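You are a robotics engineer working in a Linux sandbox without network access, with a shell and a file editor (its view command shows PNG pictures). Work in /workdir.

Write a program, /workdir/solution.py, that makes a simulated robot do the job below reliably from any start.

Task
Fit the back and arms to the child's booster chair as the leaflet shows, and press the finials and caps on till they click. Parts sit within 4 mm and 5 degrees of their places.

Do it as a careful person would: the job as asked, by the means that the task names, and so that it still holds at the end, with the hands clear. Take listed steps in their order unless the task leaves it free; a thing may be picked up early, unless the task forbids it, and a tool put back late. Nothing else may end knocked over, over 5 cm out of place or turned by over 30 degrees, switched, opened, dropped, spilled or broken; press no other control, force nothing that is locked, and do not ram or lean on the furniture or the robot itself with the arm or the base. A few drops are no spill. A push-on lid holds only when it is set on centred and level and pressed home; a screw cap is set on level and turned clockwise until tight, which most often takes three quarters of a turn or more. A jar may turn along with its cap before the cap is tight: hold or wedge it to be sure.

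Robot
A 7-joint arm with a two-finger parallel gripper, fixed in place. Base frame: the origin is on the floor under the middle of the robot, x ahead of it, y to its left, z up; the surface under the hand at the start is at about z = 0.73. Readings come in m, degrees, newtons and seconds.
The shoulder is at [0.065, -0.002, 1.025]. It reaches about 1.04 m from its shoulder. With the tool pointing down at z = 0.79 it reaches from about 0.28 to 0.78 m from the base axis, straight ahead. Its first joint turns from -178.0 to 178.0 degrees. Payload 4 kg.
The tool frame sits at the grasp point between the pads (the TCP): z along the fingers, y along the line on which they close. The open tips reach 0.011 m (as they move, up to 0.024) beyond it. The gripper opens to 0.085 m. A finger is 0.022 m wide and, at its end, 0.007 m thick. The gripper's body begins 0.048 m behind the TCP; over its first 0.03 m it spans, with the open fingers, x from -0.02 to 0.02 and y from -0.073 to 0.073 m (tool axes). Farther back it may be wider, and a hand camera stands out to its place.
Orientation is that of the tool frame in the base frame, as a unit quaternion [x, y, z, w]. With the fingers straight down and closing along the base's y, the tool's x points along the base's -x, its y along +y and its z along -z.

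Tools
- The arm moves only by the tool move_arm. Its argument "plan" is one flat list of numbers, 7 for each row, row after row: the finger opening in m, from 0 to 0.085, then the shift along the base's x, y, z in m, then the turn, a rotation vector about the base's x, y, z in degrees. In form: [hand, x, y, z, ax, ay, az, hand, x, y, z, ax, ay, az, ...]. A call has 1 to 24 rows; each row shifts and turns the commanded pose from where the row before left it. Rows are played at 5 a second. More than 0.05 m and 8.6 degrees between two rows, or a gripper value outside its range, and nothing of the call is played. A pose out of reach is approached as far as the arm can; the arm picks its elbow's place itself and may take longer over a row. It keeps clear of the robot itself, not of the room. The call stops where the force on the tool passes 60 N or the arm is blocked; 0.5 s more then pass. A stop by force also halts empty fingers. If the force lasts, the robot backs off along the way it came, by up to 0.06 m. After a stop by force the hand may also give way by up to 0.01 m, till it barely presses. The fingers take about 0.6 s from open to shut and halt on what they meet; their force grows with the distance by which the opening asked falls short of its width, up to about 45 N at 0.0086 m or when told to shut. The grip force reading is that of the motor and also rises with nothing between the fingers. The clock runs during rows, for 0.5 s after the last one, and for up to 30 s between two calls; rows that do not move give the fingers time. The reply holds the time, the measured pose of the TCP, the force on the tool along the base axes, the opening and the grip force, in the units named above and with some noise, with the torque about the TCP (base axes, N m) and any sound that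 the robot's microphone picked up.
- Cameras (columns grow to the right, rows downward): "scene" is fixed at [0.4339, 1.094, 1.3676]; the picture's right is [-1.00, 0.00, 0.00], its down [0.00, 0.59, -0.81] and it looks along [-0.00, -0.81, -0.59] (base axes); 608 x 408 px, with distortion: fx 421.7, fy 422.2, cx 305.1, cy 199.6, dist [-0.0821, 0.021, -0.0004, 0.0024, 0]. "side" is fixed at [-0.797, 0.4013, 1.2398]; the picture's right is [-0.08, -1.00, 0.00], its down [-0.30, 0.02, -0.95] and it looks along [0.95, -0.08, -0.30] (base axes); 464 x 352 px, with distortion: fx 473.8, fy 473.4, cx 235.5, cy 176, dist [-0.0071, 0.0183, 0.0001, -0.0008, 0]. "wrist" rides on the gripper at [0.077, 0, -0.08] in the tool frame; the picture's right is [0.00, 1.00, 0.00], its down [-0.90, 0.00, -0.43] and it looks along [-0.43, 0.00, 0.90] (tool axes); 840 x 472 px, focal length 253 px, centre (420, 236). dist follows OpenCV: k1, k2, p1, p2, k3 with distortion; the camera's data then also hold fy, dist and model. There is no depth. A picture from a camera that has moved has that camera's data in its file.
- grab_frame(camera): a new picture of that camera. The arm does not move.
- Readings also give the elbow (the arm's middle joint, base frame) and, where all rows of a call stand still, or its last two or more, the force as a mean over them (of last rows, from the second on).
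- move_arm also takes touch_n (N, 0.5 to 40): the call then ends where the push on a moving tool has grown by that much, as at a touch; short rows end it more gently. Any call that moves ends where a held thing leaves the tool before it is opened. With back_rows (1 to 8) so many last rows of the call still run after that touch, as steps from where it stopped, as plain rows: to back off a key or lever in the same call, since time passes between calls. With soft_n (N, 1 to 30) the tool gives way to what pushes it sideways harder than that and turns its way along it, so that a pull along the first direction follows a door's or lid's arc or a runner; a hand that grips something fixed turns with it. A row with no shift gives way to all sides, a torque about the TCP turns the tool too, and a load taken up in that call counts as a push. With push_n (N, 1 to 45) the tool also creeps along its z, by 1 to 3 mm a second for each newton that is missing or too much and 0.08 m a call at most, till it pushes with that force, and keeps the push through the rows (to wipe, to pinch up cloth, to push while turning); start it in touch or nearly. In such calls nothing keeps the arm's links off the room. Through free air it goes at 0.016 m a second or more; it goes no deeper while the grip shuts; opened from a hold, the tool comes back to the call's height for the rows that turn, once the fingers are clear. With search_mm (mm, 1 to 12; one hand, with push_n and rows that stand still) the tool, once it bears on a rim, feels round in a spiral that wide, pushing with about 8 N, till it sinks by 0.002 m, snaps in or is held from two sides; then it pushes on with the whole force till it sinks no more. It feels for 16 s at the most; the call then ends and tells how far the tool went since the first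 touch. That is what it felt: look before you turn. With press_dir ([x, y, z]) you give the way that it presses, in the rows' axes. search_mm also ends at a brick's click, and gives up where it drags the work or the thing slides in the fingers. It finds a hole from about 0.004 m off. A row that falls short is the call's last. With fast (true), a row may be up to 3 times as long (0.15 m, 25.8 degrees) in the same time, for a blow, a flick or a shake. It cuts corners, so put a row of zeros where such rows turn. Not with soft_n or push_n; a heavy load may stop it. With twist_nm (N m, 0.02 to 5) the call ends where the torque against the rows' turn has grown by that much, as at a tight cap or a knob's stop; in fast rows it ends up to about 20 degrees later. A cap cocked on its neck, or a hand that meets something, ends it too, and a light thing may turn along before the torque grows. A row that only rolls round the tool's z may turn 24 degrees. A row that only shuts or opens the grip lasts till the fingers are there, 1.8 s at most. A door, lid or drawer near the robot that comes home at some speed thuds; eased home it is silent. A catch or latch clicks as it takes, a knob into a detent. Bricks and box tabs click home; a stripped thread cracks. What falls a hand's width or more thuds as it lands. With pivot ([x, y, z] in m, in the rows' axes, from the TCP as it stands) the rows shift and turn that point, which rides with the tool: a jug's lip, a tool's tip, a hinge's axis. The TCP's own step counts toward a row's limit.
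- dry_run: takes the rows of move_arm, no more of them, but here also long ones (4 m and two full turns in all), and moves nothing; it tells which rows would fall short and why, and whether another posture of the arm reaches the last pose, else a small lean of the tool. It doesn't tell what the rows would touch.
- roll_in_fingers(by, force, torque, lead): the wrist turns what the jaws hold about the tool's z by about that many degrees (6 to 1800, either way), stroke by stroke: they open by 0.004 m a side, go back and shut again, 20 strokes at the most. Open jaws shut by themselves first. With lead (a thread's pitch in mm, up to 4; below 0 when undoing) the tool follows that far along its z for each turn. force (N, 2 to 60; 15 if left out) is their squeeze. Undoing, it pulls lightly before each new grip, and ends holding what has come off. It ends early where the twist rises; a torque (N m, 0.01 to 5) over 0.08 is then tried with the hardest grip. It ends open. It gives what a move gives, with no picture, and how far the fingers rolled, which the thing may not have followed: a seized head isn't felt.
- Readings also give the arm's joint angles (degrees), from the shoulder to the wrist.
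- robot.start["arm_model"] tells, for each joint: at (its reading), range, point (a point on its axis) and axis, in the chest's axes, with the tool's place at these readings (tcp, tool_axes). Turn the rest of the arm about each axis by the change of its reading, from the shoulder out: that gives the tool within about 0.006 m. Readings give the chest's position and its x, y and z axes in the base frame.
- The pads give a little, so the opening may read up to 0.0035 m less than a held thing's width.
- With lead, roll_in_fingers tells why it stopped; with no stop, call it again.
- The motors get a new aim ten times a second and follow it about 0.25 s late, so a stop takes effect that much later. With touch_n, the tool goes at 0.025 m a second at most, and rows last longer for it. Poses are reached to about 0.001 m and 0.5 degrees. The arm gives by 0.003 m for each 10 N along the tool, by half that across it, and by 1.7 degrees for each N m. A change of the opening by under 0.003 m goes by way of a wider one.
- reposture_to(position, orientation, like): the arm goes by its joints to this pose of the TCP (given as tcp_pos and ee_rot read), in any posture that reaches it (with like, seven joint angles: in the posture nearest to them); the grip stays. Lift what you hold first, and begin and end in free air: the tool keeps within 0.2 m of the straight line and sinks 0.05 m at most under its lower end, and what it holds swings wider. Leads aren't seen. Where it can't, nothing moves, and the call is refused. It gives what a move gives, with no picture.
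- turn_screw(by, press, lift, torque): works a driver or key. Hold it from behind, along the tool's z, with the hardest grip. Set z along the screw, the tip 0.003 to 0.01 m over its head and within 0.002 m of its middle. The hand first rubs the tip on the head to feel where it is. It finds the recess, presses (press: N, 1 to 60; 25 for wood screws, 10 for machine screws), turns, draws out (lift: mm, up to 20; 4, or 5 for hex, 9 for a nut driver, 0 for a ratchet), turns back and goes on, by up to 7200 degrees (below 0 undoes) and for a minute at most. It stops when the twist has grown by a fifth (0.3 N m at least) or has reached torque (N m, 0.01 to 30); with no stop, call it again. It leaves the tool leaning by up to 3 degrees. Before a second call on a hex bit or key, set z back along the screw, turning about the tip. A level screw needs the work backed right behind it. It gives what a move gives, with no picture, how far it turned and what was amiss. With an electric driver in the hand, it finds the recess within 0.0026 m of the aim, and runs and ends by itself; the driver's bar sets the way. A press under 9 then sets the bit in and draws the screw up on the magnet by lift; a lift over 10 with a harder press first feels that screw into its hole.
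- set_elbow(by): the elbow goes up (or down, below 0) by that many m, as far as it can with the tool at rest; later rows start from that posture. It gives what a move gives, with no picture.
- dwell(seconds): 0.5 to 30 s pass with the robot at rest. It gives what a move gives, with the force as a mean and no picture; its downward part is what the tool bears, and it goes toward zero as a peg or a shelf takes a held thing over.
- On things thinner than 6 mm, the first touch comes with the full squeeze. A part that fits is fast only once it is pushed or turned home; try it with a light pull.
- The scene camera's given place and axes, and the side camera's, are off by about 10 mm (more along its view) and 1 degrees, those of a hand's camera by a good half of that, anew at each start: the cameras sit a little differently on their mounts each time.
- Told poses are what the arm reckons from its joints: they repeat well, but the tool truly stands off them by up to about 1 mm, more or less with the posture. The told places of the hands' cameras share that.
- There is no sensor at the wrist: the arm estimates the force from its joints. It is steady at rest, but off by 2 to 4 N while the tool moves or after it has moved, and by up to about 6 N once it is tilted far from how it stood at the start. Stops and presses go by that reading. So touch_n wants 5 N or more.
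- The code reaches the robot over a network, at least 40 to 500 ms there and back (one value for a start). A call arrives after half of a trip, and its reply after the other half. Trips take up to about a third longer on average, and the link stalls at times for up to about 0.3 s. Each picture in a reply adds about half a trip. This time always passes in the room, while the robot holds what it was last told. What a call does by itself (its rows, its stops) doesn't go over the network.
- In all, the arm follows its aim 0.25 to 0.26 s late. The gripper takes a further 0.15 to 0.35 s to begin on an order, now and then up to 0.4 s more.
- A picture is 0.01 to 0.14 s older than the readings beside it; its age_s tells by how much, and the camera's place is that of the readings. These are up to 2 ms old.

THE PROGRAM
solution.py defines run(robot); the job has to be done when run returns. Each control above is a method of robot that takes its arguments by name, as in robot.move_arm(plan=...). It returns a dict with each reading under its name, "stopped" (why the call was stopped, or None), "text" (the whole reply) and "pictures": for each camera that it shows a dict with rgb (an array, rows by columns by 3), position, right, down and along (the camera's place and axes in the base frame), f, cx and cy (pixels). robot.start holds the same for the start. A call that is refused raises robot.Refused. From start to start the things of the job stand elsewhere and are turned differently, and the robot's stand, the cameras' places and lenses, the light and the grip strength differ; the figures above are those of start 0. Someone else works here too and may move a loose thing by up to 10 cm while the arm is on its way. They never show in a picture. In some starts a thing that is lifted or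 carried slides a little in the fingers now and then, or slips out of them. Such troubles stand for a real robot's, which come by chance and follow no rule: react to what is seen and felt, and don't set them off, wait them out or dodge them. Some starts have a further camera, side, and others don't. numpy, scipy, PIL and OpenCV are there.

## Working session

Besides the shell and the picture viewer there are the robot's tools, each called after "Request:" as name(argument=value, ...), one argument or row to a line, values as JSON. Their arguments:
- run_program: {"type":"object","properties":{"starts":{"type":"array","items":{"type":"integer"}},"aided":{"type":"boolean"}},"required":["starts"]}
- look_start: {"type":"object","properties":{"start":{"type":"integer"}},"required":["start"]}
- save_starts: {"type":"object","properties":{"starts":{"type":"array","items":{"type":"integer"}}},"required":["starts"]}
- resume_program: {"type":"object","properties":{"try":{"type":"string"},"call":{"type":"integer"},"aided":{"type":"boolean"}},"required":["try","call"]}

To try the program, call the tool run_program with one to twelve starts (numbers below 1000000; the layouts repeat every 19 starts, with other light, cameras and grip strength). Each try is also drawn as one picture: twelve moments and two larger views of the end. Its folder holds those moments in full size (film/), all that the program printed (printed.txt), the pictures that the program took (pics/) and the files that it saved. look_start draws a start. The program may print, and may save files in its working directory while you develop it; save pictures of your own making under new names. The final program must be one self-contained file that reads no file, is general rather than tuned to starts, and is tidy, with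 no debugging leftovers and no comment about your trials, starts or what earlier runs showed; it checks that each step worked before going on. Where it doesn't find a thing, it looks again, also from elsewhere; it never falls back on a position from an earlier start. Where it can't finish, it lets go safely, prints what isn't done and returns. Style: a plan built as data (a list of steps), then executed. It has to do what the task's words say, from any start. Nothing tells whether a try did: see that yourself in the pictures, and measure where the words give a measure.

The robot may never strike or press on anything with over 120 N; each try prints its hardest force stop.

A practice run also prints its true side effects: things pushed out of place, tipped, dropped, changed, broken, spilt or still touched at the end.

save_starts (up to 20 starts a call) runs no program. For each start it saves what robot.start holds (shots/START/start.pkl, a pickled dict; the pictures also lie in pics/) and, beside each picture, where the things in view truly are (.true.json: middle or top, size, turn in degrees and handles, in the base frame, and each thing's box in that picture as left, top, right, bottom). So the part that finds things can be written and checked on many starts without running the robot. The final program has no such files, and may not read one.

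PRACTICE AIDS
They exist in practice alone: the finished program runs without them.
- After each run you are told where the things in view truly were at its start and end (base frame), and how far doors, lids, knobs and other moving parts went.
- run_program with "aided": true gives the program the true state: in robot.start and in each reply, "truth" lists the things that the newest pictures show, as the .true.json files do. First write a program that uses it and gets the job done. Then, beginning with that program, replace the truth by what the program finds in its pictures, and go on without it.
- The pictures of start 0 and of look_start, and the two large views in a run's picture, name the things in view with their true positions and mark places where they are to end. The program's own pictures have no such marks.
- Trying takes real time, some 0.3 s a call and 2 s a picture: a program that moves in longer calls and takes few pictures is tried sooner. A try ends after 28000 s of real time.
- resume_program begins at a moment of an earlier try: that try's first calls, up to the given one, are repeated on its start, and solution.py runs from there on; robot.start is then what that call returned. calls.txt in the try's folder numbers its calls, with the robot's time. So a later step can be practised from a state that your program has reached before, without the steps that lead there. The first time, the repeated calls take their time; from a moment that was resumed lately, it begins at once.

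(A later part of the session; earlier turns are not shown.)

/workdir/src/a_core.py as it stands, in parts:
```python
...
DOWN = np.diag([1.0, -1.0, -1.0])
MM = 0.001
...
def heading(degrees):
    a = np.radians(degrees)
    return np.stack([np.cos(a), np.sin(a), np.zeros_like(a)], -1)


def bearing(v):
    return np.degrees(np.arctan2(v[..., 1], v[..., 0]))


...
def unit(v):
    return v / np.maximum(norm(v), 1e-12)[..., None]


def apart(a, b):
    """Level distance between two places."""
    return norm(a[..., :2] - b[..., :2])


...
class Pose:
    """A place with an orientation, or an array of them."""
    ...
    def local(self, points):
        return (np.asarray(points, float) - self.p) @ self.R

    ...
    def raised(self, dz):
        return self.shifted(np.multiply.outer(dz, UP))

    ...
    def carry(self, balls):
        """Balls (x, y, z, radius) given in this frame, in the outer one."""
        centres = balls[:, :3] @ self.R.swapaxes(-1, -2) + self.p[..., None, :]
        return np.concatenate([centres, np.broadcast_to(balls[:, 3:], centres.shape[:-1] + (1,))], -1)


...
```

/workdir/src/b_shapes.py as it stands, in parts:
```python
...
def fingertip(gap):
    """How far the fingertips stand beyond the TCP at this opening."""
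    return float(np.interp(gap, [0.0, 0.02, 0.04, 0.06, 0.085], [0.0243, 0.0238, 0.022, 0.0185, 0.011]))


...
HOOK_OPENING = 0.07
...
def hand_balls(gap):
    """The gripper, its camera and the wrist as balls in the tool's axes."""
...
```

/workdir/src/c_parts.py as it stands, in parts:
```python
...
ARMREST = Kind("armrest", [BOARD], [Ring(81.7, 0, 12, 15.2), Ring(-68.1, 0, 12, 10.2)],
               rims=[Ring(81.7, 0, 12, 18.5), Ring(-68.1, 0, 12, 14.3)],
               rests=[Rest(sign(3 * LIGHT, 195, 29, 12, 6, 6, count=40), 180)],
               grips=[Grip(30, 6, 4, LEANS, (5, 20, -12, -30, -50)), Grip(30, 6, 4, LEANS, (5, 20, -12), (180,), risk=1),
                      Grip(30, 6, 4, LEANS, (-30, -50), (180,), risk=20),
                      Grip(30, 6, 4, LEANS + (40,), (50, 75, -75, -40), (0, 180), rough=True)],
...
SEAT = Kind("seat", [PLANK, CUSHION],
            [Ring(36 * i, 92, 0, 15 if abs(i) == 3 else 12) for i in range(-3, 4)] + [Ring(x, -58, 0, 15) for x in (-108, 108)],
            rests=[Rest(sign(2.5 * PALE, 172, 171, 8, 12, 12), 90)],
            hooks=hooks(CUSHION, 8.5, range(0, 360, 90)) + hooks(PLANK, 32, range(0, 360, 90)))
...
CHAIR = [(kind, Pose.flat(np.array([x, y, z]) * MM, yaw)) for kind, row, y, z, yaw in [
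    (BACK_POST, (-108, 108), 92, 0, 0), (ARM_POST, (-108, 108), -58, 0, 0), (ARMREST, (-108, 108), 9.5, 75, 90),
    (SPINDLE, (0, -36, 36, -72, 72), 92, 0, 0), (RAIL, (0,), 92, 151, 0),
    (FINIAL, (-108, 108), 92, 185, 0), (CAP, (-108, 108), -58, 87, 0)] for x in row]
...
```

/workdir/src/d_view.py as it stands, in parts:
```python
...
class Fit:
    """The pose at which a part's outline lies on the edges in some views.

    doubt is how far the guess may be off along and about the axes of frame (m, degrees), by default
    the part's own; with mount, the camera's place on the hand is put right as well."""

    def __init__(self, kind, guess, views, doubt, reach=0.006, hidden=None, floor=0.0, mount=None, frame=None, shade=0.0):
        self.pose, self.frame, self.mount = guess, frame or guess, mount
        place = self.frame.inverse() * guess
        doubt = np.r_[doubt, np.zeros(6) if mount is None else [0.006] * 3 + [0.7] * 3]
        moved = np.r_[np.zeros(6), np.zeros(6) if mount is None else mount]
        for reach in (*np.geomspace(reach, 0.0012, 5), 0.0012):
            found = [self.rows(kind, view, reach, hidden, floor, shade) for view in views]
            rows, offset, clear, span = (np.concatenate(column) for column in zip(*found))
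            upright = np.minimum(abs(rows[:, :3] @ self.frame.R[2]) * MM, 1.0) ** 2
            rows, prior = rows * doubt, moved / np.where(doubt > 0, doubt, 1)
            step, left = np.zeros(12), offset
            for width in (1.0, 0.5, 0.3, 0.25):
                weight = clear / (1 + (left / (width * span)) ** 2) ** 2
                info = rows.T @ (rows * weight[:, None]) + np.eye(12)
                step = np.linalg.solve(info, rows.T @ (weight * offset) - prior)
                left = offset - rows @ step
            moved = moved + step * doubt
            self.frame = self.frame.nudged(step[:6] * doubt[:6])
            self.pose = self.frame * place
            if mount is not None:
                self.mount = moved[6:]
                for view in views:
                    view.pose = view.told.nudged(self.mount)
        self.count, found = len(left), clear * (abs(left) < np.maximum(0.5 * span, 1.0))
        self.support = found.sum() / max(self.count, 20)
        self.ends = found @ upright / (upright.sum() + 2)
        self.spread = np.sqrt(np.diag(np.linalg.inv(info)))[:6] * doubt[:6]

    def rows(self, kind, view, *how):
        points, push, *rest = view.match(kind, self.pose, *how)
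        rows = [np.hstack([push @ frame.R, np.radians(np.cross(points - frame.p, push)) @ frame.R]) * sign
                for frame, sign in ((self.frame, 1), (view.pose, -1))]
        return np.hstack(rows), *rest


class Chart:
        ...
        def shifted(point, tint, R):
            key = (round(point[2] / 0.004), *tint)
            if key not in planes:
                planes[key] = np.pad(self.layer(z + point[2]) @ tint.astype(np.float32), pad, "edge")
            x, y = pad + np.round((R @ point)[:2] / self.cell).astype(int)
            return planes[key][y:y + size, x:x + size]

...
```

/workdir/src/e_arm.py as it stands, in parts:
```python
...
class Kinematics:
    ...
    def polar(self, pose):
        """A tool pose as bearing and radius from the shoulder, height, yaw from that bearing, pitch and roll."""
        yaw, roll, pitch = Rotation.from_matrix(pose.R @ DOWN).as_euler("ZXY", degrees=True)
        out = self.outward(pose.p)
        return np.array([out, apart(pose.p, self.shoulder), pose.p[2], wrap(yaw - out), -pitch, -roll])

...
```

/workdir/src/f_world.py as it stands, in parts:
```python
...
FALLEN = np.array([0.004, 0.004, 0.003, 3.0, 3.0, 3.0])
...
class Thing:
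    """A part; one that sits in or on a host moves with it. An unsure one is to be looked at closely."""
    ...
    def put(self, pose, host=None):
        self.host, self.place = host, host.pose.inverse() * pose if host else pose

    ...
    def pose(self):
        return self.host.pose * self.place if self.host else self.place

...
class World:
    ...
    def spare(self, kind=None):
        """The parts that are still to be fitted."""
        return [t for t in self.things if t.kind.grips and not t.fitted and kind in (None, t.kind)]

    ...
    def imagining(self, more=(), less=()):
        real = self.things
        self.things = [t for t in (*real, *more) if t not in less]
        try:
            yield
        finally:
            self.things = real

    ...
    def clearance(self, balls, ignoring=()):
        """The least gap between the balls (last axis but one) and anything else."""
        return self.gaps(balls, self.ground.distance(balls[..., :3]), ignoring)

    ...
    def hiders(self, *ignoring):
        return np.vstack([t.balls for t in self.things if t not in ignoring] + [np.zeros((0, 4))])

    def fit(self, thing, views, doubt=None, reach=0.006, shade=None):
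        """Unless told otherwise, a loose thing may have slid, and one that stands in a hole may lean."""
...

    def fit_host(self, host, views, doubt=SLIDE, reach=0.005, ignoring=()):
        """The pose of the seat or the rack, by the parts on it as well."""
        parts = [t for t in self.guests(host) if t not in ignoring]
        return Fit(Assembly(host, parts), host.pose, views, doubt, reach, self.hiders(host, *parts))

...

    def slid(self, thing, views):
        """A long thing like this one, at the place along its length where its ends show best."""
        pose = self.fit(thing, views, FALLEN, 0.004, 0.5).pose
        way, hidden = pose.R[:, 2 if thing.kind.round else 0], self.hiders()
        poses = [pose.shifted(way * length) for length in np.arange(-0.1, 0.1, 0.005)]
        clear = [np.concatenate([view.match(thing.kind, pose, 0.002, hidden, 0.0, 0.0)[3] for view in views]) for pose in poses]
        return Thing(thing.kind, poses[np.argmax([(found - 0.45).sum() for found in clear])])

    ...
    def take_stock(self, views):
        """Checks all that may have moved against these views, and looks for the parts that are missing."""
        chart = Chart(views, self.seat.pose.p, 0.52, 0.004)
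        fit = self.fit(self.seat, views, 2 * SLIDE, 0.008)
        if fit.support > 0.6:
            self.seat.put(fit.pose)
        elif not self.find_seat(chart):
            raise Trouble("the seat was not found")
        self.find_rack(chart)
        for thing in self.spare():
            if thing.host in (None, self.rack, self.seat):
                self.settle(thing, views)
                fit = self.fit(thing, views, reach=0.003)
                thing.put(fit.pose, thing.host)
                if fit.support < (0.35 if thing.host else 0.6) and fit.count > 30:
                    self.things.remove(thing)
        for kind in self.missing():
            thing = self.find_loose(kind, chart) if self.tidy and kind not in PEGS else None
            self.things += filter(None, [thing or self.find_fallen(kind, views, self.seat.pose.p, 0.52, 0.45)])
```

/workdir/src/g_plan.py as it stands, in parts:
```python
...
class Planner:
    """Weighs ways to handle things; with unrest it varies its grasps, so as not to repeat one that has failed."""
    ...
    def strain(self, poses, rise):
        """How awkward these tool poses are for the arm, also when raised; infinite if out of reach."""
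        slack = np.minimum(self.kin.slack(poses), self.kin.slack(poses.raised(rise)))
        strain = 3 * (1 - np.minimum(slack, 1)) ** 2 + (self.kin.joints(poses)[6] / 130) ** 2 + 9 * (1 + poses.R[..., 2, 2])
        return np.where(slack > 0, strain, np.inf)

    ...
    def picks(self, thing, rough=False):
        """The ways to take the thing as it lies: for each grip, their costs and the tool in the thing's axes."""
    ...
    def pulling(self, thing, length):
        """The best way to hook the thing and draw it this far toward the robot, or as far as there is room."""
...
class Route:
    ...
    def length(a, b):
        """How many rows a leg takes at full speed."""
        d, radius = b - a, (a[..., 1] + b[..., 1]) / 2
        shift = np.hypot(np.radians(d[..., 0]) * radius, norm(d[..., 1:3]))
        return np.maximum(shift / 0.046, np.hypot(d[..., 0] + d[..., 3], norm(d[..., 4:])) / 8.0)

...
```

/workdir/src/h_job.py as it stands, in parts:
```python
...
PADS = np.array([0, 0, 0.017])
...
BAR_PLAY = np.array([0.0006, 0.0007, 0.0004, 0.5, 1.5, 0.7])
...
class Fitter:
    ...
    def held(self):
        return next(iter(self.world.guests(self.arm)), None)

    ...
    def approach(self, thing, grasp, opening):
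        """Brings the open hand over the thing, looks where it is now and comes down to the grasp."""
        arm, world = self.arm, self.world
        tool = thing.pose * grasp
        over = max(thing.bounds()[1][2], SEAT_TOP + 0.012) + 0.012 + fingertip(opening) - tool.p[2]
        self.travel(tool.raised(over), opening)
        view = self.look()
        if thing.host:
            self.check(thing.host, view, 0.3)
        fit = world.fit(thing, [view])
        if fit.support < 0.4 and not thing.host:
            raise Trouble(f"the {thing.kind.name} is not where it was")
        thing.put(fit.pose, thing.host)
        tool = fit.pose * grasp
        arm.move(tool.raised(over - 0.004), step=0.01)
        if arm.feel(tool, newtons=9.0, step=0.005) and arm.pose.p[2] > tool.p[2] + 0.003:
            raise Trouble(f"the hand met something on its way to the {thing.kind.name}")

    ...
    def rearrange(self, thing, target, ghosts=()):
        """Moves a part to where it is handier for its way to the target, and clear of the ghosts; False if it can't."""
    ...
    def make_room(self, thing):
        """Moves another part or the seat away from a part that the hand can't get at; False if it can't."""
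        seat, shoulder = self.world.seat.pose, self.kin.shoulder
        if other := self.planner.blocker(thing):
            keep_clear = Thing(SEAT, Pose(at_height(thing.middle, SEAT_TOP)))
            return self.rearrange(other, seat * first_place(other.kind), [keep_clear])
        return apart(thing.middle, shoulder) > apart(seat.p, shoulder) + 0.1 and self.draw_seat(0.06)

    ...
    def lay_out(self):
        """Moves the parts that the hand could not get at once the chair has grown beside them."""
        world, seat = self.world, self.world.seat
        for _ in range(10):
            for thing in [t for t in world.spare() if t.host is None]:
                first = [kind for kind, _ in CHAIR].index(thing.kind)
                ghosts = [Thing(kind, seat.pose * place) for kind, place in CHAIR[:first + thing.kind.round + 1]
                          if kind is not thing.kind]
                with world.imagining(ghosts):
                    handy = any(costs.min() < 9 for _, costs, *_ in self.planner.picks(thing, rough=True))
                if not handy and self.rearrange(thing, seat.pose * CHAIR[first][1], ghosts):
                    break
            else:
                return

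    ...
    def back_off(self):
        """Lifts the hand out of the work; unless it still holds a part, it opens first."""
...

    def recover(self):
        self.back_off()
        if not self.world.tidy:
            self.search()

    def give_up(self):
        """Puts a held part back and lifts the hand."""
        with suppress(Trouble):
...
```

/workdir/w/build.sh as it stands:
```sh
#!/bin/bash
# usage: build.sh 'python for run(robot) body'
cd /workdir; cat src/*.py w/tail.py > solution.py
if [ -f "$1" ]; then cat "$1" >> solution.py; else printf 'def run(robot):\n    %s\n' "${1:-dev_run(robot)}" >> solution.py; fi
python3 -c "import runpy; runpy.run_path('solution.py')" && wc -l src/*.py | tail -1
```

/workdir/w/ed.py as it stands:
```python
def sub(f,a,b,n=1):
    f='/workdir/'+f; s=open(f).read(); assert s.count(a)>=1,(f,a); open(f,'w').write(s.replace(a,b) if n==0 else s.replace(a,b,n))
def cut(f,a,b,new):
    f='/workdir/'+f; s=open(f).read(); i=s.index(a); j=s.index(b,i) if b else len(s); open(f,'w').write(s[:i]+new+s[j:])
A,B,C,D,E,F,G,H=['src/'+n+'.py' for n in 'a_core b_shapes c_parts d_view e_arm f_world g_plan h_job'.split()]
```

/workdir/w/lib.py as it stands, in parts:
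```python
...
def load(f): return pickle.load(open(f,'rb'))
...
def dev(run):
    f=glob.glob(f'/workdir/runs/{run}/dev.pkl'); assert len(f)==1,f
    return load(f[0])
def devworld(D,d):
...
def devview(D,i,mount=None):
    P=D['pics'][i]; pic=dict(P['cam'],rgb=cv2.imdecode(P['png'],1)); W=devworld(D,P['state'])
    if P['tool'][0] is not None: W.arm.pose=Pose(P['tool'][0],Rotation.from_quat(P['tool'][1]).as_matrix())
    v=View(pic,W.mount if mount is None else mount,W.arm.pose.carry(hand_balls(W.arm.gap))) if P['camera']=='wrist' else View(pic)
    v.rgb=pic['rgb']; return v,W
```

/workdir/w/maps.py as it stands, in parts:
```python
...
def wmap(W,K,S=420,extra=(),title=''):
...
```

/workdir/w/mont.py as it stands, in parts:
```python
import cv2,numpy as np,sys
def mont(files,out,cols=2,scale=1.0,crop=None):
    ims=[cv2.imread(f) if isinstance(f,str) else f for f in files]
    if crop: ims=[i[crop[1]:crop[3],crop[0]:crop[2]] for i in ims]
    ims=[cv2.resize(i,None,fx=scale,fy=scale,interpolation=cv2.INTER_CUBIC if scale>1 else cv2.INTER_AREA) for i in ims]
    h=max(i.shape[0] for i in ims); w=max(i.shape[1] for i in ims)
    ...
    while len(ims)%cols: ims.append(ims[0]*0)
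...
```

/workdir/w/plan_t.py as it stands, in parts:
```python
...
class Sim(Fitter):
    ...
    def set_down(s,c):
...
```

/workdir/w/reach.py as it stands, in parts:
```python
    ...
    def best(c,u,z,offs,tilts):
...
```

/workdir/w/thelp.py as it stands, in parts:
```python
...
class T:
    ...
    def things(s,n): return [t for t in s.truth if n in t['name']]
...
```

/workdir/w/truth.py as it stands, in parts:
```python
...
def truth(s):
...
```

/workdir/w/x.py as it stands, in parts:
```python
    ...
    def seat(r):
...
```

```bash
cd /workdir/w; grep -n "\.ends\|\.spread" ../src/*.py | cut -c1-120; for s in 154 155 157 139; do grep -B9 -A22 -m1 '!! ' ../runs/033_start$s/dev.txt | grep "find_\|!!\|==\|fit " | cut -c1-170; done
cat > e.py <<'E'
from ed import *
sub(D,"            upright = np.minimum(abs(rows[:, :3] @ self.frame.R[2]) * MM, 1.0) ** 2\n","            crosswise = (unit(rows[:, :3]) @ self.pose.R[:, 0] @ np.eye(1)) ** 2\n".replace("unit(rows[:, :3]) @ self.pose.R[:, 0] @ np.eye(1)","unit(rows[:, :3]) @ place.R[:, 0]"))
sub(D,"self.ends = found @ upright / (upright.sum() + 2)","self.ends = found @ crosswise / (crosswise.sum() + 2)")
E
python3 e.py; cat > t.py <<'E'
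from lib import *
R={}
for d in sorted(glob.glob('/workdir/runs/03[013]*/dev.pkl')):
    D=load(d); seen=set()
    for k,st in enumerate(D['states']):
        if st['name'] not in('take','lower'): continue
        i=next((j for j,P in enumerate(D['pics']) if P['state']['call']>st['call']),None)
        if i is None: continue
        v,W=devview(D,i); 
        if st['name']=='lower':
            t=W.held
            if t is None or t.kind.round: continue
            tool=W.arm.pose; pads=tool*Pose(PADS)
            f=lambda pose: Fit(t.kind.in_hand,pose,[v],BAR_PLAY,0.003,W.hiders(t),0,frame=pads,shade=.5)
        else:
            c=[t for t in W.spare() if t.unsure and not t.kind.round and apart(t.middle,W.arm.pose.p)<.12]
            if not c: continue
            t=c[0]; f=lambda pose: W.fit(Thing(t.kind,pose),[v]) if W.things.count(t)==0 else (W.things.remove(t),f(pose))[1]
        p=t.pose; r=[f(p.shifted(p.R[:,0]*s)) for s in (0,-.02,.02,-.05,.05)]
        R.setdefault((st['name'],t.kind.name),[]).append(([a.support for a in r],[a.ends for a in r],d.split('/')[-2],i))
for k,v in R.items():
    S=np.array([a[0] for a in v]); E=np.array([a[1] for a in v]); print(k,len(v))
    print('  true sup',np.sort(S[:,0])[:9].round(2),'false',np.sort(S[:,1:].ravel())[::-1][:8].round(2),np.median(S[:,1:]).round(2))
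    print('  true ends',np.sort(E[:,0])[:9].round(2),'false',np.sort(E[:,1:].ravel())[::-1][:12].round(2),np.median(E[:,1:]).round(2),[(v[i][2],v[i][3]) for i in np.argsort(E[:,0])[:8]])
E
python3 t.py
```

```text
../src/d_view.py:158:        self.ends = found @ upright / (upright.sum() + 2)
../src/d_view.py:159:        self.spread = np.sqrt(np.diag(np.linalg.inv(info)))[:6] * doubt[:6]
../src/g_plan.py:198:        self.ends = gather([start, goal])
../src/g_plan.py:199:        self.gaps, self.least = world.clearance(self.ends.carry(body), ignoring), min(0.0, *kin.sla
../src/g_plan.py:241:        wanted = np.minimum(self.margin, (self.gaps - 0.002 + 0.15 * norm(poses.p[:, None] - self.e
[355 611.0]     fit chair  sup 0.58 n 984 [-0.  -0.  -0.3  0.1  0.   0. ] lean 0.1
[355 611.0] == fit (state 121) cap 
[355 611.0] == take (state 122) cost 1.7 cap 0 None
[361 622.4] !!  take the cap is not between the fingers
[361 622.4] !!  fit the cap is not between the fingers
[361 622.4] == recover (state 123)
[363 625.8] == search (state 124)
[373 639.6]     find_rack True
[373 639.6]     find_fallen cap [0.474 0.671 0.738] lean 0 None TRUE e1 t0
[373 639.6] == look_closely (state 125) cap
[299 482.4]     fit chair  sup 0.61 n 790 [-0.2  0.1 -0.3 -0.  -0.   0.1] lean 0.0
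[299 482.4]     fit chair  sup 0.61 n 787 [ 0.  -0.  -0.3 -0.  -0.  -0. ] lean 0.0
[299 482.4] == fit (state 104) finial 
[299 482.4] == take (state 105) cost 1.9 finial 0 None
[304 491.7] !!  take the finial is not between the fingers
[304 491.7] !!  fit the finial is not between the fingers
[304 491.7] == recover (state 106)
[306 494.5] == search (state 107)
[317 508.6]     find_rack True
[317 508.6]     find_fallen finial [0.245 0.51  0.74 ] lean 0 None TRUE e3 t0
[317 508.6] == look_closely (state 108) finial
[ 34  85.2] == let_go (state 9)  None
[ 36  88.1] == rearrange (state 10) cap  
[ 36  88.1] == take (state 11) cost 1.5 cap 0 None
[ 39  95.9] !!  take the cap is not where it was
[ 39  95.9] !!  rearrange the cap is not where it was
[ 39  95.9] !!  draw_seat_near the cap is not where it was
[ 39  95.9] == recover (state 12)
[ 41  99.0] == search (state 13)
[ 51 113.3]     find_rack True
[ 51 113.3]     find_fallen cap [0.281 0.446 0.738] lean 0 None TRUE e2 t0
[ 51 113.3] == look_closely (state 14) cap
[ 32  74.5] == set_down (state 8) cost 1.5 cap 0 None
[ 34  80.1] == let_go (state 9)  None
[ 36  83.1] == pull (state 10) cost 0.4 seat None None
[ 38  88.4] !!  pull the seat is not where it was
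[ 38  88.4] !!  draw_seat_near the seat is not where it was
[ 38  88.4] == recover (state 11)
[ 40  91.0] == search (state 12)
[ 50 104.7]     find_seat True
[ 50 104.7]     find_rack True
[ 50 104.7] == draw_seat_near (state 13)
[ 50 104.7] == rearrange (state 14) finial  
[ 50 104.7] == take (state 15) cost -1.0 finial 0 None
('take', 'armrest') 114
  true sup [0.44 0.47 0.49 0.49 0.69 0.78 0.79 0.8  0.8 ] false [0.92 0.89 0.89 0.84 0.74 0.74 0.73 0.73] 0.54
  true ends [0.03 0.03 0.09 0.11 0.41 0.43 0.48 0.48 0.48] false [0.72 0.72 0.72 0.6  0.52 0.45 0.26 0.23 0.23 0.22 0.22 0.21] 0.06 [('033_start153', 142), ('033_start153', 142), ('033_start153', 70), ('033_start153', 106), ('033_start155', 44), ('031_start147', 43), ('031_start139', 45), ('030_start129', 33)]
('lower', 'armrest') 71
  true sup [0.25 0.32 0.34 0.45 0.58 0.63 0.65 0.67 0.69] false [0.87 0.71 0.7  0.67 0.66 0.66 0.66 0.65] 0.47
  true ends [0.01 0.02 0.03 0.06 0.26 0.43 0.53 0.54 0.55] false [0.81 0.36 0.3  0.27 0.27 0.26 0.25 0.24 0.24 0.23 0.22 0.22] 0.08 [('033_start153', 107), ('033_start153', 35), ('033_start153', 71), ('033_start153', 143), ('030_start129', 34), ('033_start139', 55), ('031_start137', 46), ('033_start157', 60)]
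('take', 'crest rail') 37
  true sup [0.66 0.68 0.68 0.68 0.69 0.7  0.7  0.78 0.79] false [0.81 0.78 0.77 0.76 0.76 0.76 0.75 0.75] 0.58
  true ends [0.49 0.52 0.58 0.62 0.64 0.65 0.68 0.69 0.7 ] false [0.26 0.21 0.18 0.18 0.18 0.16 0.16 0.13 0.13 0.12 0.12 0.12] 0.05 [('031_start137', 88), ('031_start143', 75), ('030_start123', 72), ('031_start141', 71), ('031_start133', 111), ('033_start155', 81), ('031_start151', 79), ('033_start163', 75)]
('lower', 'crest rail') 30
  true sup [0.74 0.88 0.9  0.91 0.92 0.92 0.93 0.94 0.95] false [1. 1. 1. 1. 1. 1. 1. 1.] 0.9
  true ends [0. 0. 0. 0. 0. 0. 0. 0. 0.] false [0.46 0.39 0.34 0.31 0.27 0.26 0.24 0.22 0.21 0.19 0.18 0.16] 0.04 [('033_start161', 78), ('030_start131', 85), ('030_start132', 105), ('033_start160', 78), ('030_start121', 80), ('030_start128', 81), ('031_start134', 85), ('031_start137', 89)]
```

```bash
cd /workdir/w; grep -n "==\|!!\|find_loose arm" ../runs/033_start164/dev.txt | head -14;  grep -n -A12 "== pull" ../runs/033_start164/dev.txt | cut -c1-170;  cat > t.py <<'E'
from maps import *
D=dev('033_start164'); ims=[]
for k in (1,36,46):
    W=devworld(D,D['states'][k]); ims.append(wmap(W,W.kin,S=500,title=str(k)))
    P=Planner(W,W.kin)
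    for t in W.spare(ARMREST): print(k,W.kin.polar(Pose(t.middle,DOWN))[:2].round(2),[(t.kind.grips.index(g),round(float(c.min()),1)) for g,c,*_ in P.picks(t,True)],P.pulling(t,.1).cost)
v,W=devview(D,1); im=np.hstack(ims); r=cv2.resize(v.rgb[...,::-1],None,fx=1.2,fy=1.2); r=cv2.copyMakeBorder(r,0,0,0,im.shape[1]-r.shape[1],0)
cv2.imwrite('a.png',np.vstack([im,r]))
E
python3 t.py
```

```text
1:[  0   0.0] == survey (state 0)
22:[ 16  36.1]     find_loose armrest [0.383 0.662 0.736] lean 0 None TRUE e1 t0
23:[ 16  36.1]     find_loose armrest [0.655 0.51  0.736] lean 0 None TRUE e2 t0
28:[ 16  36.1] == draw_seat_near (state 1)
29:[ 16  36.1] == lay_out (state 2)
30:[ 16  36.1] == rearrange (state 3) armrest  
31:[ 16  36.1] == pull (state 4) cost 21.6 armrest None None
39:[ 23  64.3] == search (state 5)
51:[ 33  82.3] == rearrange (state 6) armrest  
52:[ 33  82.3] == fit (state 7) back post 
53:[ 33  82.3] == take (state 8) cost 1.7 back post 0 None
61:[ 39 100.5] == set_down (state 9) cost 1.7 back post 0 seat
63:[ 40 102.4] == lower (state 10) seat 
83:[ 47 115.4] == press (state 11) seat  0
31:[ 16  36.1] == pull (state 4) cost 21.6 armrest None None
32-[ 17  52.9]   move 8  [0.8123 0.8152] [41 17 24 -1] F [-2.0, -0.7, 3.6] T [-0.3, -0.21, -0.22] gap 70.6 elb -16
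33-[ 18  52.9] PIC 6 wrist
34-[ 19  55.1]   move 1  [0.8127 0.811 ] [41 17 24  1] F [0.8, -0.8, 2.0] T [-0.09, 0.11, 0.01] gap 70.6 elb -14
35-[ 20  58.7]   move 13 {'touch_n': 9.0} [0.8135 0.7507] [41 17 24  1] F [-0.8, -0.1, 3.2] T [-0.19, -0.25, 0.07] gap 70.6 elb -15
36-[ 21  60.6]   move 4 {'touch_n': 35.0} [0.7973 0.7499] [41 16 25  1] F [2.3, 2.7, 7.3] T [-0.12, 0.12, -0.03] gap 70.6 elb -18
37-[ 22  62.6]   move 4 {'touch_n': 30.0} [0.8032 0.756 ] [41 17 24  1] F [1.2, 0.3, 3.2] T [-0.21, 0.01, -0.03] gap 70.6 elb -16
38-[ 23  64.3]   move 3  [0.8029 0.8012] [41 17 24  1] F [-0.4, -0.4, 3.7] T [-0.06, -0.04, -0.03] gap 70.6 elb -15
39-[ 23  64.3] == search (state 5)
40-[ 24  68.7]   move 13  [0.4095 1.0808] [29  0 15  1] F [-1.2, -0.2, 4.8] T [-0.1, -0.02, 0.18] gap 0.0 elb -4
41-[ 25  68.7] PIC 7 wrist
42-[ 26  71.6]   move 4  [0.5503 1.0788] [32  0 30  0] F [-1.3, -1.3, 4.6] T [0.01, -0.08, -0.19] gap 0.0 elb -1
43-[ 27  71.6] PIC 8 wrist
1 [63.98  0.74] [(1, 1.5), (2, 21.2), (3, 2.5)] inf
1 [40.63  0.78] [] 21.59900287888119
36 [63.97  0.74] [(1, 1.5), (2, 21.2), (3, 2.5)] inf
36 [40.51  0.78] [] inf
46 [40.51  0.78] [] inf
```

View /workdir/w/a.png

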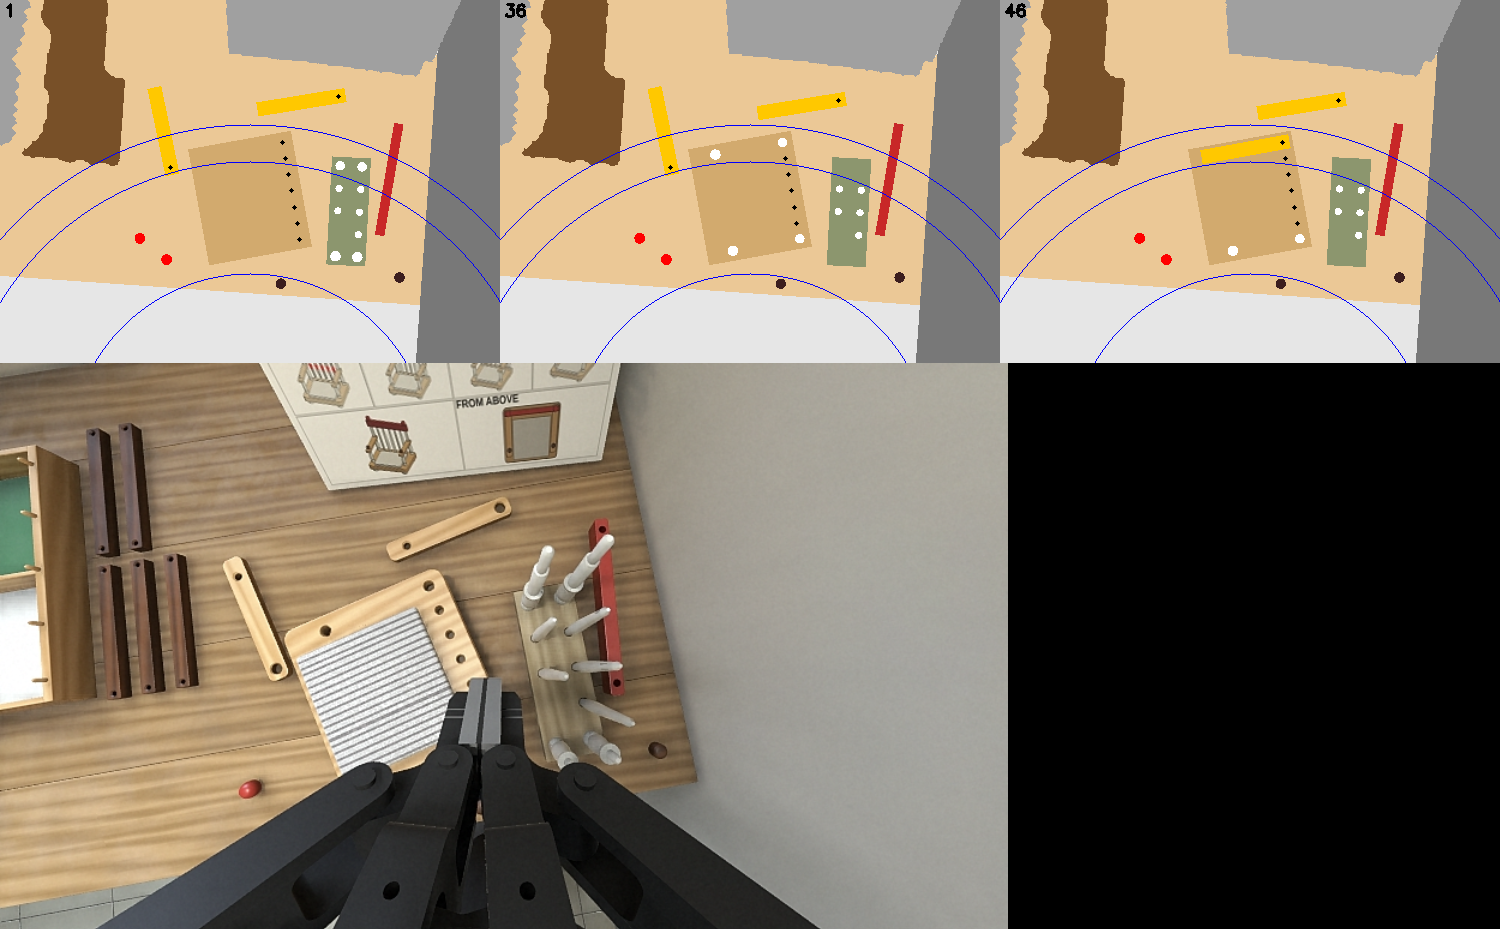

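```bash
cd /workdir/w; cat plan_t.py; cat > t.py <<'E'
from maps import *
D=dev('033_start164')
for k in (1,36,46):
    W=devworld(D,D['states'][k]); P=Planner(W,W.kin); seat=W.seat; print(k,P.pulling(seat,.06).cost)
    inward=unit((W.kin.shoulder-seat.pose.p)*[1,1,0])
    for i,h in enumerate(SEAT.hooks):
        tool=seat.pose*h
        if -heading(bearing(tool.R[:,0]))@inward>.6:
            body=hand_balls(HOOK_OPENING); body=body[body[:,2]<fingertip(HOOK_OPENING)-.01]
            print(i,(h.p*1000).round(),round(float(P.strain(tool,.05)),1),[round(W.clearance(tool.raised(dz).carry(body),[seat])*1000) for dz in (0,.02,.04,.065)],end=' | ')
    print()
E
python3 t.py
```

```text
from lib import *
class Sim(Fitter):
    def __init__(s,W,K):
        s.world,s.kin,s.planner=W,K,Planner(W,K); s.log=[]; s.costs=[]; s.arm=FakeArm()
    def take(s,c):
        if c.cost>9 or c.thing.kind is RAIL: s.log.append(f'{c.thing.kind.name[:6]} {c.cost:.0f} {np.round(s.kin.polar(c.thing.pose*c.grasp)[[3,4,5]]).astype(int)}')
    def set_down(s,c):
        c.thing.put(c.target,c.host)
        if c.host is not s.world.seat: s.log.append('park '+c.thing.kind.name[:3])
    def verify(s,t): t.fitted=True
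    def pull(s,c):
        s.log.append(f'pull {c.thing.kind.name} {norm(c.target.p-c.thing.pose.p)*1000:.0f}'); c.thing.put(c.target)
if __name__=='__main__':
  for n in [int(a) for a in sys.argv[1:]] or range(19):
    W,K=world_of(n); S=Sim(W,K); t=time.time()
    try:
        S.draw_seat_near(); S.lay_out()
        for k,p in CHAIR:
            if W.spare(k): S.fit(k,p)
    except Trouble as e: S.log.append('!!'+str(e))
    print(n,f'{time.time()-t:.0f}s','; '.join(S.log),flush=True)
1 0.0037022862447575384
24 [-106.  -18.   17.] 0.0 [40, 40, 40, 40] | 25 [-106.  -18.   18.] 0.0 [40, 40, 40, 40] | 26 [-105.  -18.   18.] 0.1 [40, 40, 40, 40] | 27 [-104.  -18.   19.] 0.2 [40, 40, 40, 40] | 28 [-104.  -18.   19.] 0.4 [40, 40, 40, 40] | 29 [-103.  -18.   20.] 0.6 [40, 40, 40, 40] | 30 [-103.  -18.   20.] 0.9 [40, 40, 40, 40] | 31 [-102.  -18.   20.] 3.2 [40, 40, 40, 40] | 32 [-102.  -18.   20.] inf [40, 40, 40, 40] | 33 [-101.  -18.   21.] inf [40, 40, 40, 40] | 34 [-101.  -18.   20.] inf [40, 40, 40, 40] | 35 [-101.  -18.   20.] inf [40, 40, 40, 40] | 72 [-148.    0.  -18.] 1.2 [21, 37, 40, 40] | 73 [-149.    0.  -17.] 0.0 [21, 37, 40, 40] | 74 [-150.    0.  -16.] 0.1 [21, 37, 40, 40] | 75 [-152.    0.  -16.] 0.2 [21, 38, 40, 40] | 76 [-153.    0.  -15.] 0.4 [21, 38, 40, 40] | 77 [-154.    0.  -15.] 0.6 [21, 39, 40, 40] | 78 [-155.    0.  -14.] 0.8 [21, 39, 40, 40] | 79 [-157.    0.  -14.] 1.8 [21, 39, 40, 40] | 80 [-158.    0.  -14.] inf [21, 37, 40, 40] | 81 [-160.    0.  -14.] inf [21, 36, 40, 40] | 82 [-163.    0.  -14.] inf [20, 35, 40, 40] | 83 [-165.    0.  -14.] inf [18, 33, 40, 40] | 
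36 20.452554860141408
24 [-106.  -18.   17.] 0.0 [-15, -14, -15, -9] | 25 [-106.  -18.   18.] 0.0 [-16, -16, -16, -9] | 26 [-105.  -18.   18.] 0.1 [-16, -19, -16, -10] | 27 [-104.  -18.   19.] 0.2 [-17, -20, -16, -10] | 28 [-104.  -18.   19.] 0.4 [-16, -14, -15, -9] | 29 [-103.  -18.   20.] 0.6 [-15, -14, -14, -8] | 30 [-103.  -18.   20.] 0.9 [-14, -14, -13, -8] | 31 [-102.  -18.   20.] 3.2 [-14, -14, -12, -8] | 32 [-102.  -18.   20.] inf [-14, -14, -12, -8] | 33 [-101.  -18.   21.] inf [-14, -14, -12, -8] | 34 [-101.  -18.   20.] inf [-14, -14, -12, -8] | 35 [-101.  -18.   20.] inf [-14, -14, -12, -8] | 72 [-148.    0.  -18.] 1.2 [13, 12, 13, 18] | 73 [-149.    0.  -17.] 0.0 [12, 11, 12, 10] | 74 [-150.    0.  -16.] 0.1 [9, 10, 12, 10] | 75 [-152.    0.  -16.] 0.2 [4, 8, 11, 9] | 76 [-153.    0.  -15.] 0.4 [0, 5, 7, 9] | 77 [-154.    0.  -15.] 0.6 [-4, -3, 3, 9] | 78 [-155.    0.  -14.] 0.8 [-7, -6, -1, 9] | 79 [-157.    0.  -14.] 1.8 [-11, -9, -5, 6] | 80 [-158.    0.  -14.] inf [-15, -11, -10, 3] | 81 [-160.    0.  -14.] inf [-18, -21, -14, 0] | 82 [-163.    0.  -14.] inf [-21, -22, -16, -3] | 83 [-165.    0.  -14.] inf [-21, -20, -16, -7] | 
46 inf
24 [-106.  -18.   17.] 0.0 [-22, -18, -15, -9] | 25 [-106.  -18.   18.] 0.0 [-21, -18, -16, -9] | 26 [-105.  -18.   18.] 0.1 [-21, -19, -16, -10] | 27 [-104.  -18.   19.] 0.2 [-19, -20, -16, -10] | 28 [-104.  -18.   19.] 0.4 [-16, -15, -15, -9] | 29 [-103.  -18.   20.] 0.6 [-15, -14, -14, -8] | 30 [-103.  -18.   20.] 0.9 [-14, -14, -13, -8] | 31 [-102.  -18.   20.] 3.2 [-14, -14, -12, -8] | 32 [-102.  -18.   20.] inf [-14, -14, -12, -8] | 33 [-101.  -18.   21.] inf [-14, -14, -12, -8] | 34 [-101.  -18.   20.] inf [-14, -14, -12, -8] | 35 [-101.  -18.   20.] inf [-14, -14, -12, -8] | 72 [-148.    0.  -18.] 1.2 [-32, -14, 4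, 6] | 73 [-149.    0.  -17.] 0.0 [-29, -16, 1, 4] | 74 [-150.    0.  -16.] 0.1 [-28, -19, -3, 3] | 75 [-152.    0.  -16.] 0.2 [-34, -23, -6, 1] | 76 [-153.    0.  -15.] 0.4 [-39, -21, -10, 0] | 77 [-154.    0.  -15.] 0.6 [-41, -21, -13, -2] | 78 [-155.    0.  -14.] 0.8 [-43, -23, -17, -4] | 79 [-157.    0.  -14.] 1.8 [-46, -26, -21, -6] | 80 [-158.    0.  -14.] inf [-44, -30, -23, -8] | 81 [-160.    0.  -14.] inf [-39, -34, -26, -8] | 82 [-163.    0.  -14.] inf [-35, -39, -27, -10] | 83 [-165.    0.  -14.] inf [-29, -38, -24, -12] | 
```

```bash
cd /workdir/w; cat > e.py <<'E'
from ed import *
sub(D,"        self.spread = np.sqrt(np.diag(np.linalg.inv(info)))[:6] * doubt[:6]\n","")
sub(D,"""    the part's own; with mount, the camera's place on the hand is put right as well.\"\"\"""","""    the part's own; with mount, the camera's place on the hand is put right as well.
    support is the share of the outline that lies on edges; ends is that share of what runs across the part's x.\"\"\"""")
sub(H,"if not handy and self.rearrange(thing, seat.pose * CHAIR[first][1], ghosts):","if not handy and (self.rearrange(thing, seat.pose * CHAIR[first][1], ghosts) or self.make_room(thing)):")
sub(F,'''    def fit_host(self, host''','''    def follow(self, thing, views, reach=0.006):
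        """The same for a part that may have moved; a bar whose ends don't show is sought along its length."""
        fit = self.fit(thing, views, reach=reach)
        if thing.kind.round or thing.host or fit.ends > 0.3:
            return fit
        with self.imagining(less=[thing]):
            other = self.fit(self.slid(thing, views, fit.pose), views, reach=reach)
        return other if other.ends > 0.4 and other.ends + other.support > fit.ends + fit.support + 0.4 else fit

    def fit_host(self, host''')
sub(F,'''    def slid(self, thing, views):
        """A long thing like this one, at the place along its length where its ends show best."""
        pose = self.fit(thing, views, FALLEN, 0.004, 0.5).pose
''','''    def slid(self, thing, views, pose=None):
        """A long thing like this one, at the place along its length where its ends show best."""
        pose = pose or self.fit(thing, views, FALLEN, 0.004, 0.5).pose
''')
sub(F,"""                fit = self.fit(thing, views, reach=0.003)
                thing.put(fit.pose, thing.host)""","""                fit = self.follow(thing, views, 0.003)
                thing.put(fit.pose, thing.host)""")
E
python3 e.py; cat > t.py <<'E'
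from lib import *
R={}
for d in sorted(glob.glob('/workdir/runs/03[13]*/dev.pkl')):
    D=load(d)
    for k,st in enumerate(D['states']):
        if st['name'] not in('take','lower'): continue
        i=next((j for j,P in enumerate(D['pics']) if P['state']['call']>st['call']),None)
        if i is None: continue
        v,W=devview(D,i); 
        if st['name']=='lower':
            t=W.held
            if t is None or t.kind.round: continue
            t.put(Fit(t.kind.in_hand,t.pose,[v],BAR_PLAY,0.003,W.hiders(t),0,frame=W.arm.pose*Pose(PADS),shade=.5).pose)
        else:
            c=[t for t in W.spare() if t.unsure and not t.kind.round and apart(t.middle,W.arm.pose.p)<.12]
            if not c: continue
            t=c[0]
        p=t.pose; r=[]
        for s in (0,-.03,.03,-.06,.06):
            t.put(p.shifted(p.R[:,0]*s)); r.append(round(1000*p.local(W.follow(t,[v]).pose.p)[0]))
        R.setdefault((st['name'],t.kind.name),[]).append((r,d.split('/')[-2],i))
for k,v in R.items():
    S=abs(np.array([a[0] for a in v])); print(k,len(v),'ok',(S<8).mean(0).round(2),[a for a in v if abs(a[0][0])>7],[a for a in v if any(7<abs(x) and abs(abs(x)-s)>9 for x,s in zip(a[0][1:],(30,30,60,60)))][:6])
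E
time python3 t.py
```

```text
('take', 'armrest') 59 ok [0.93 0.9  0.92 0.92 0.9 ] [([-54, -54, -54, -54, 58], '033_start153', 70), ([-49, -49, -49, -49, -49], '033_start153', 106), ([-43, -43, -43, -43, -43], '033_start153', 142), ([-43, -43, -43, -43, -43], '033_start153', 142)] [([-54, -54, -54, -54, 58], '033_start153', 70), ([-49, -49, -49, -49, -49], '033_start153', 106), ([-43, -43, -43, -43, -43], '033_start153', 142), ([-43, -43, -43, -43, -43], '033_start153', 142)]
('lower', 'armrest') 49 ok [0.94 0.59 0.47 0.57 0.49] [([-52, -52, -52, -52, -52], '033_start153', 35), ([-47, -47, -47, -47, -47], '033_start153', 71), ([-44, -44, -44, -44, -44], '033_start153', 107)] [([-2, -33, 30, -50, 62], '031_start137', 46), ([-2, -29, 29, -50, 56], '031_start139', 46), ([0, 0, 0, -149, 61], '031_start150', 51), ([-1, -24, 30, -50, 61], '033_start139', 55), ([-2, -19, 0, -57, 67], '033_start152', 44), ([-52, -52, -52, -52, -52], '033_start153', 35)]
('take', 'crest rail') 26 ok [1. 1. 1. 1. 1.] [] []
('lower', 'crest rail') 20 ok [0.95 0.2  0.15 0.15 0.15] [([8, -28, 27, -49, 52], '033_start156', 83)] [([0, -23, 30, -60, 48], '031_start134', 85), ([0, -30, 30, -48, 60], '031_start137', 89), ([2, -31, 30, -60, 49], '031_start141', 72), ([2, -22, 16, -62, 57], '031_start143', 76), ([0, -30, 30, -49, 53], '031_start148', 79), ([6, -26, 32, -53, 48], '033_start139', 90)]
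real	0m59.694s
user	0m59.034s
sys	0m0.866s
```

```bash
cd /workdir/w; cat > e.py <<'E'
from ed import *
sub(H,"""        fit = world.fit(thing, [view])
        if fit.support < 0.4 and not thing.host:""","""        fit = world.follow(thing, [view])
        if not thing.host and (fit.support < 0.4 or apart(fit.pose(thing.kind.middle), thing.middle) > 0.02):""")
sub(H,"""    def recover(self):
        self.back_off()
""","""    def recover(self):
        \"\"\"Takes stock anew; a bar is put back first, as the camera can't always tell where the fingers hold it.\"\"\"
        self.back_off()
        if self.held and not self.held.kind.round:
            with suppress(NoWay):
                self.set_down(self.origin)
""")
E
python3 e.py; ./build.sh; time python3 plan_t.py
```

```text
  1981 total
0 7s park cap; pull seat 30; crest  12 [26 10 22]
1 8s armres 27 [40  0  0]; park arm; armres 26 [86 20  0]; crest  2 [25 10  0]
2 4s crest  3 [31 10  0]
3 11s park fin; park fin; pull seat 50; crest  3 [40 10  0]
4 18s park fin; park cap; park cap; pull seat 65; crest  2 [19 10  0]
5 21s park fin; park fin; park cap; pull seat 165; crest  2 [ 5 10  0]
6 19s park fin; park cap; pull seat 115; back p 17 [-158  -30    0]; park bac; crest  13 [ 22 -10  22]; park cre; back p 9 [ 65  45 -15]; crest  2 [62 10  0]
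7 17s park fin; park cap; pull seat 105; crest  7 [16 10 14]
8 6s crest  2 [10 10  0]
9 16s crest  13 [21  0 22]; park cre; crest  2 [30  0  0]
10 12s park fin; park arm; crest  10 [ 26 -10  14]
11 12s crest  4 [-76  20   0]; finial 9 [-63 -10   0]; park fin
12 12s park cap; pull seat 65; pull armrest 75; crest  2 [18 10  0]
13 17s park fin; park cap; pull seat 120; crest  10 [-146    0  -14]
14 8s pull armrest 30; armres 15 [76 10  0]; crest  7 [29  0 14]
15 12s park fin; pull seat 125; crest  6 [25 10 14]
16 13s park fin; pull seat 25; pull armrest 60; park arm; crest  3 [33 10  0]
17 14s park fin; park cap; pull seat 100; armres 10 [-38  10   0]; crest  6 [26  0 14]
18 15s pull seat 30; crest  16 [17 10  0]; park cre; armres 10 [63 30  0]; park arm; crest  3 [31 10  0]
real	4m2.436s
user	3m46.997s
sys	0m0.475s
```

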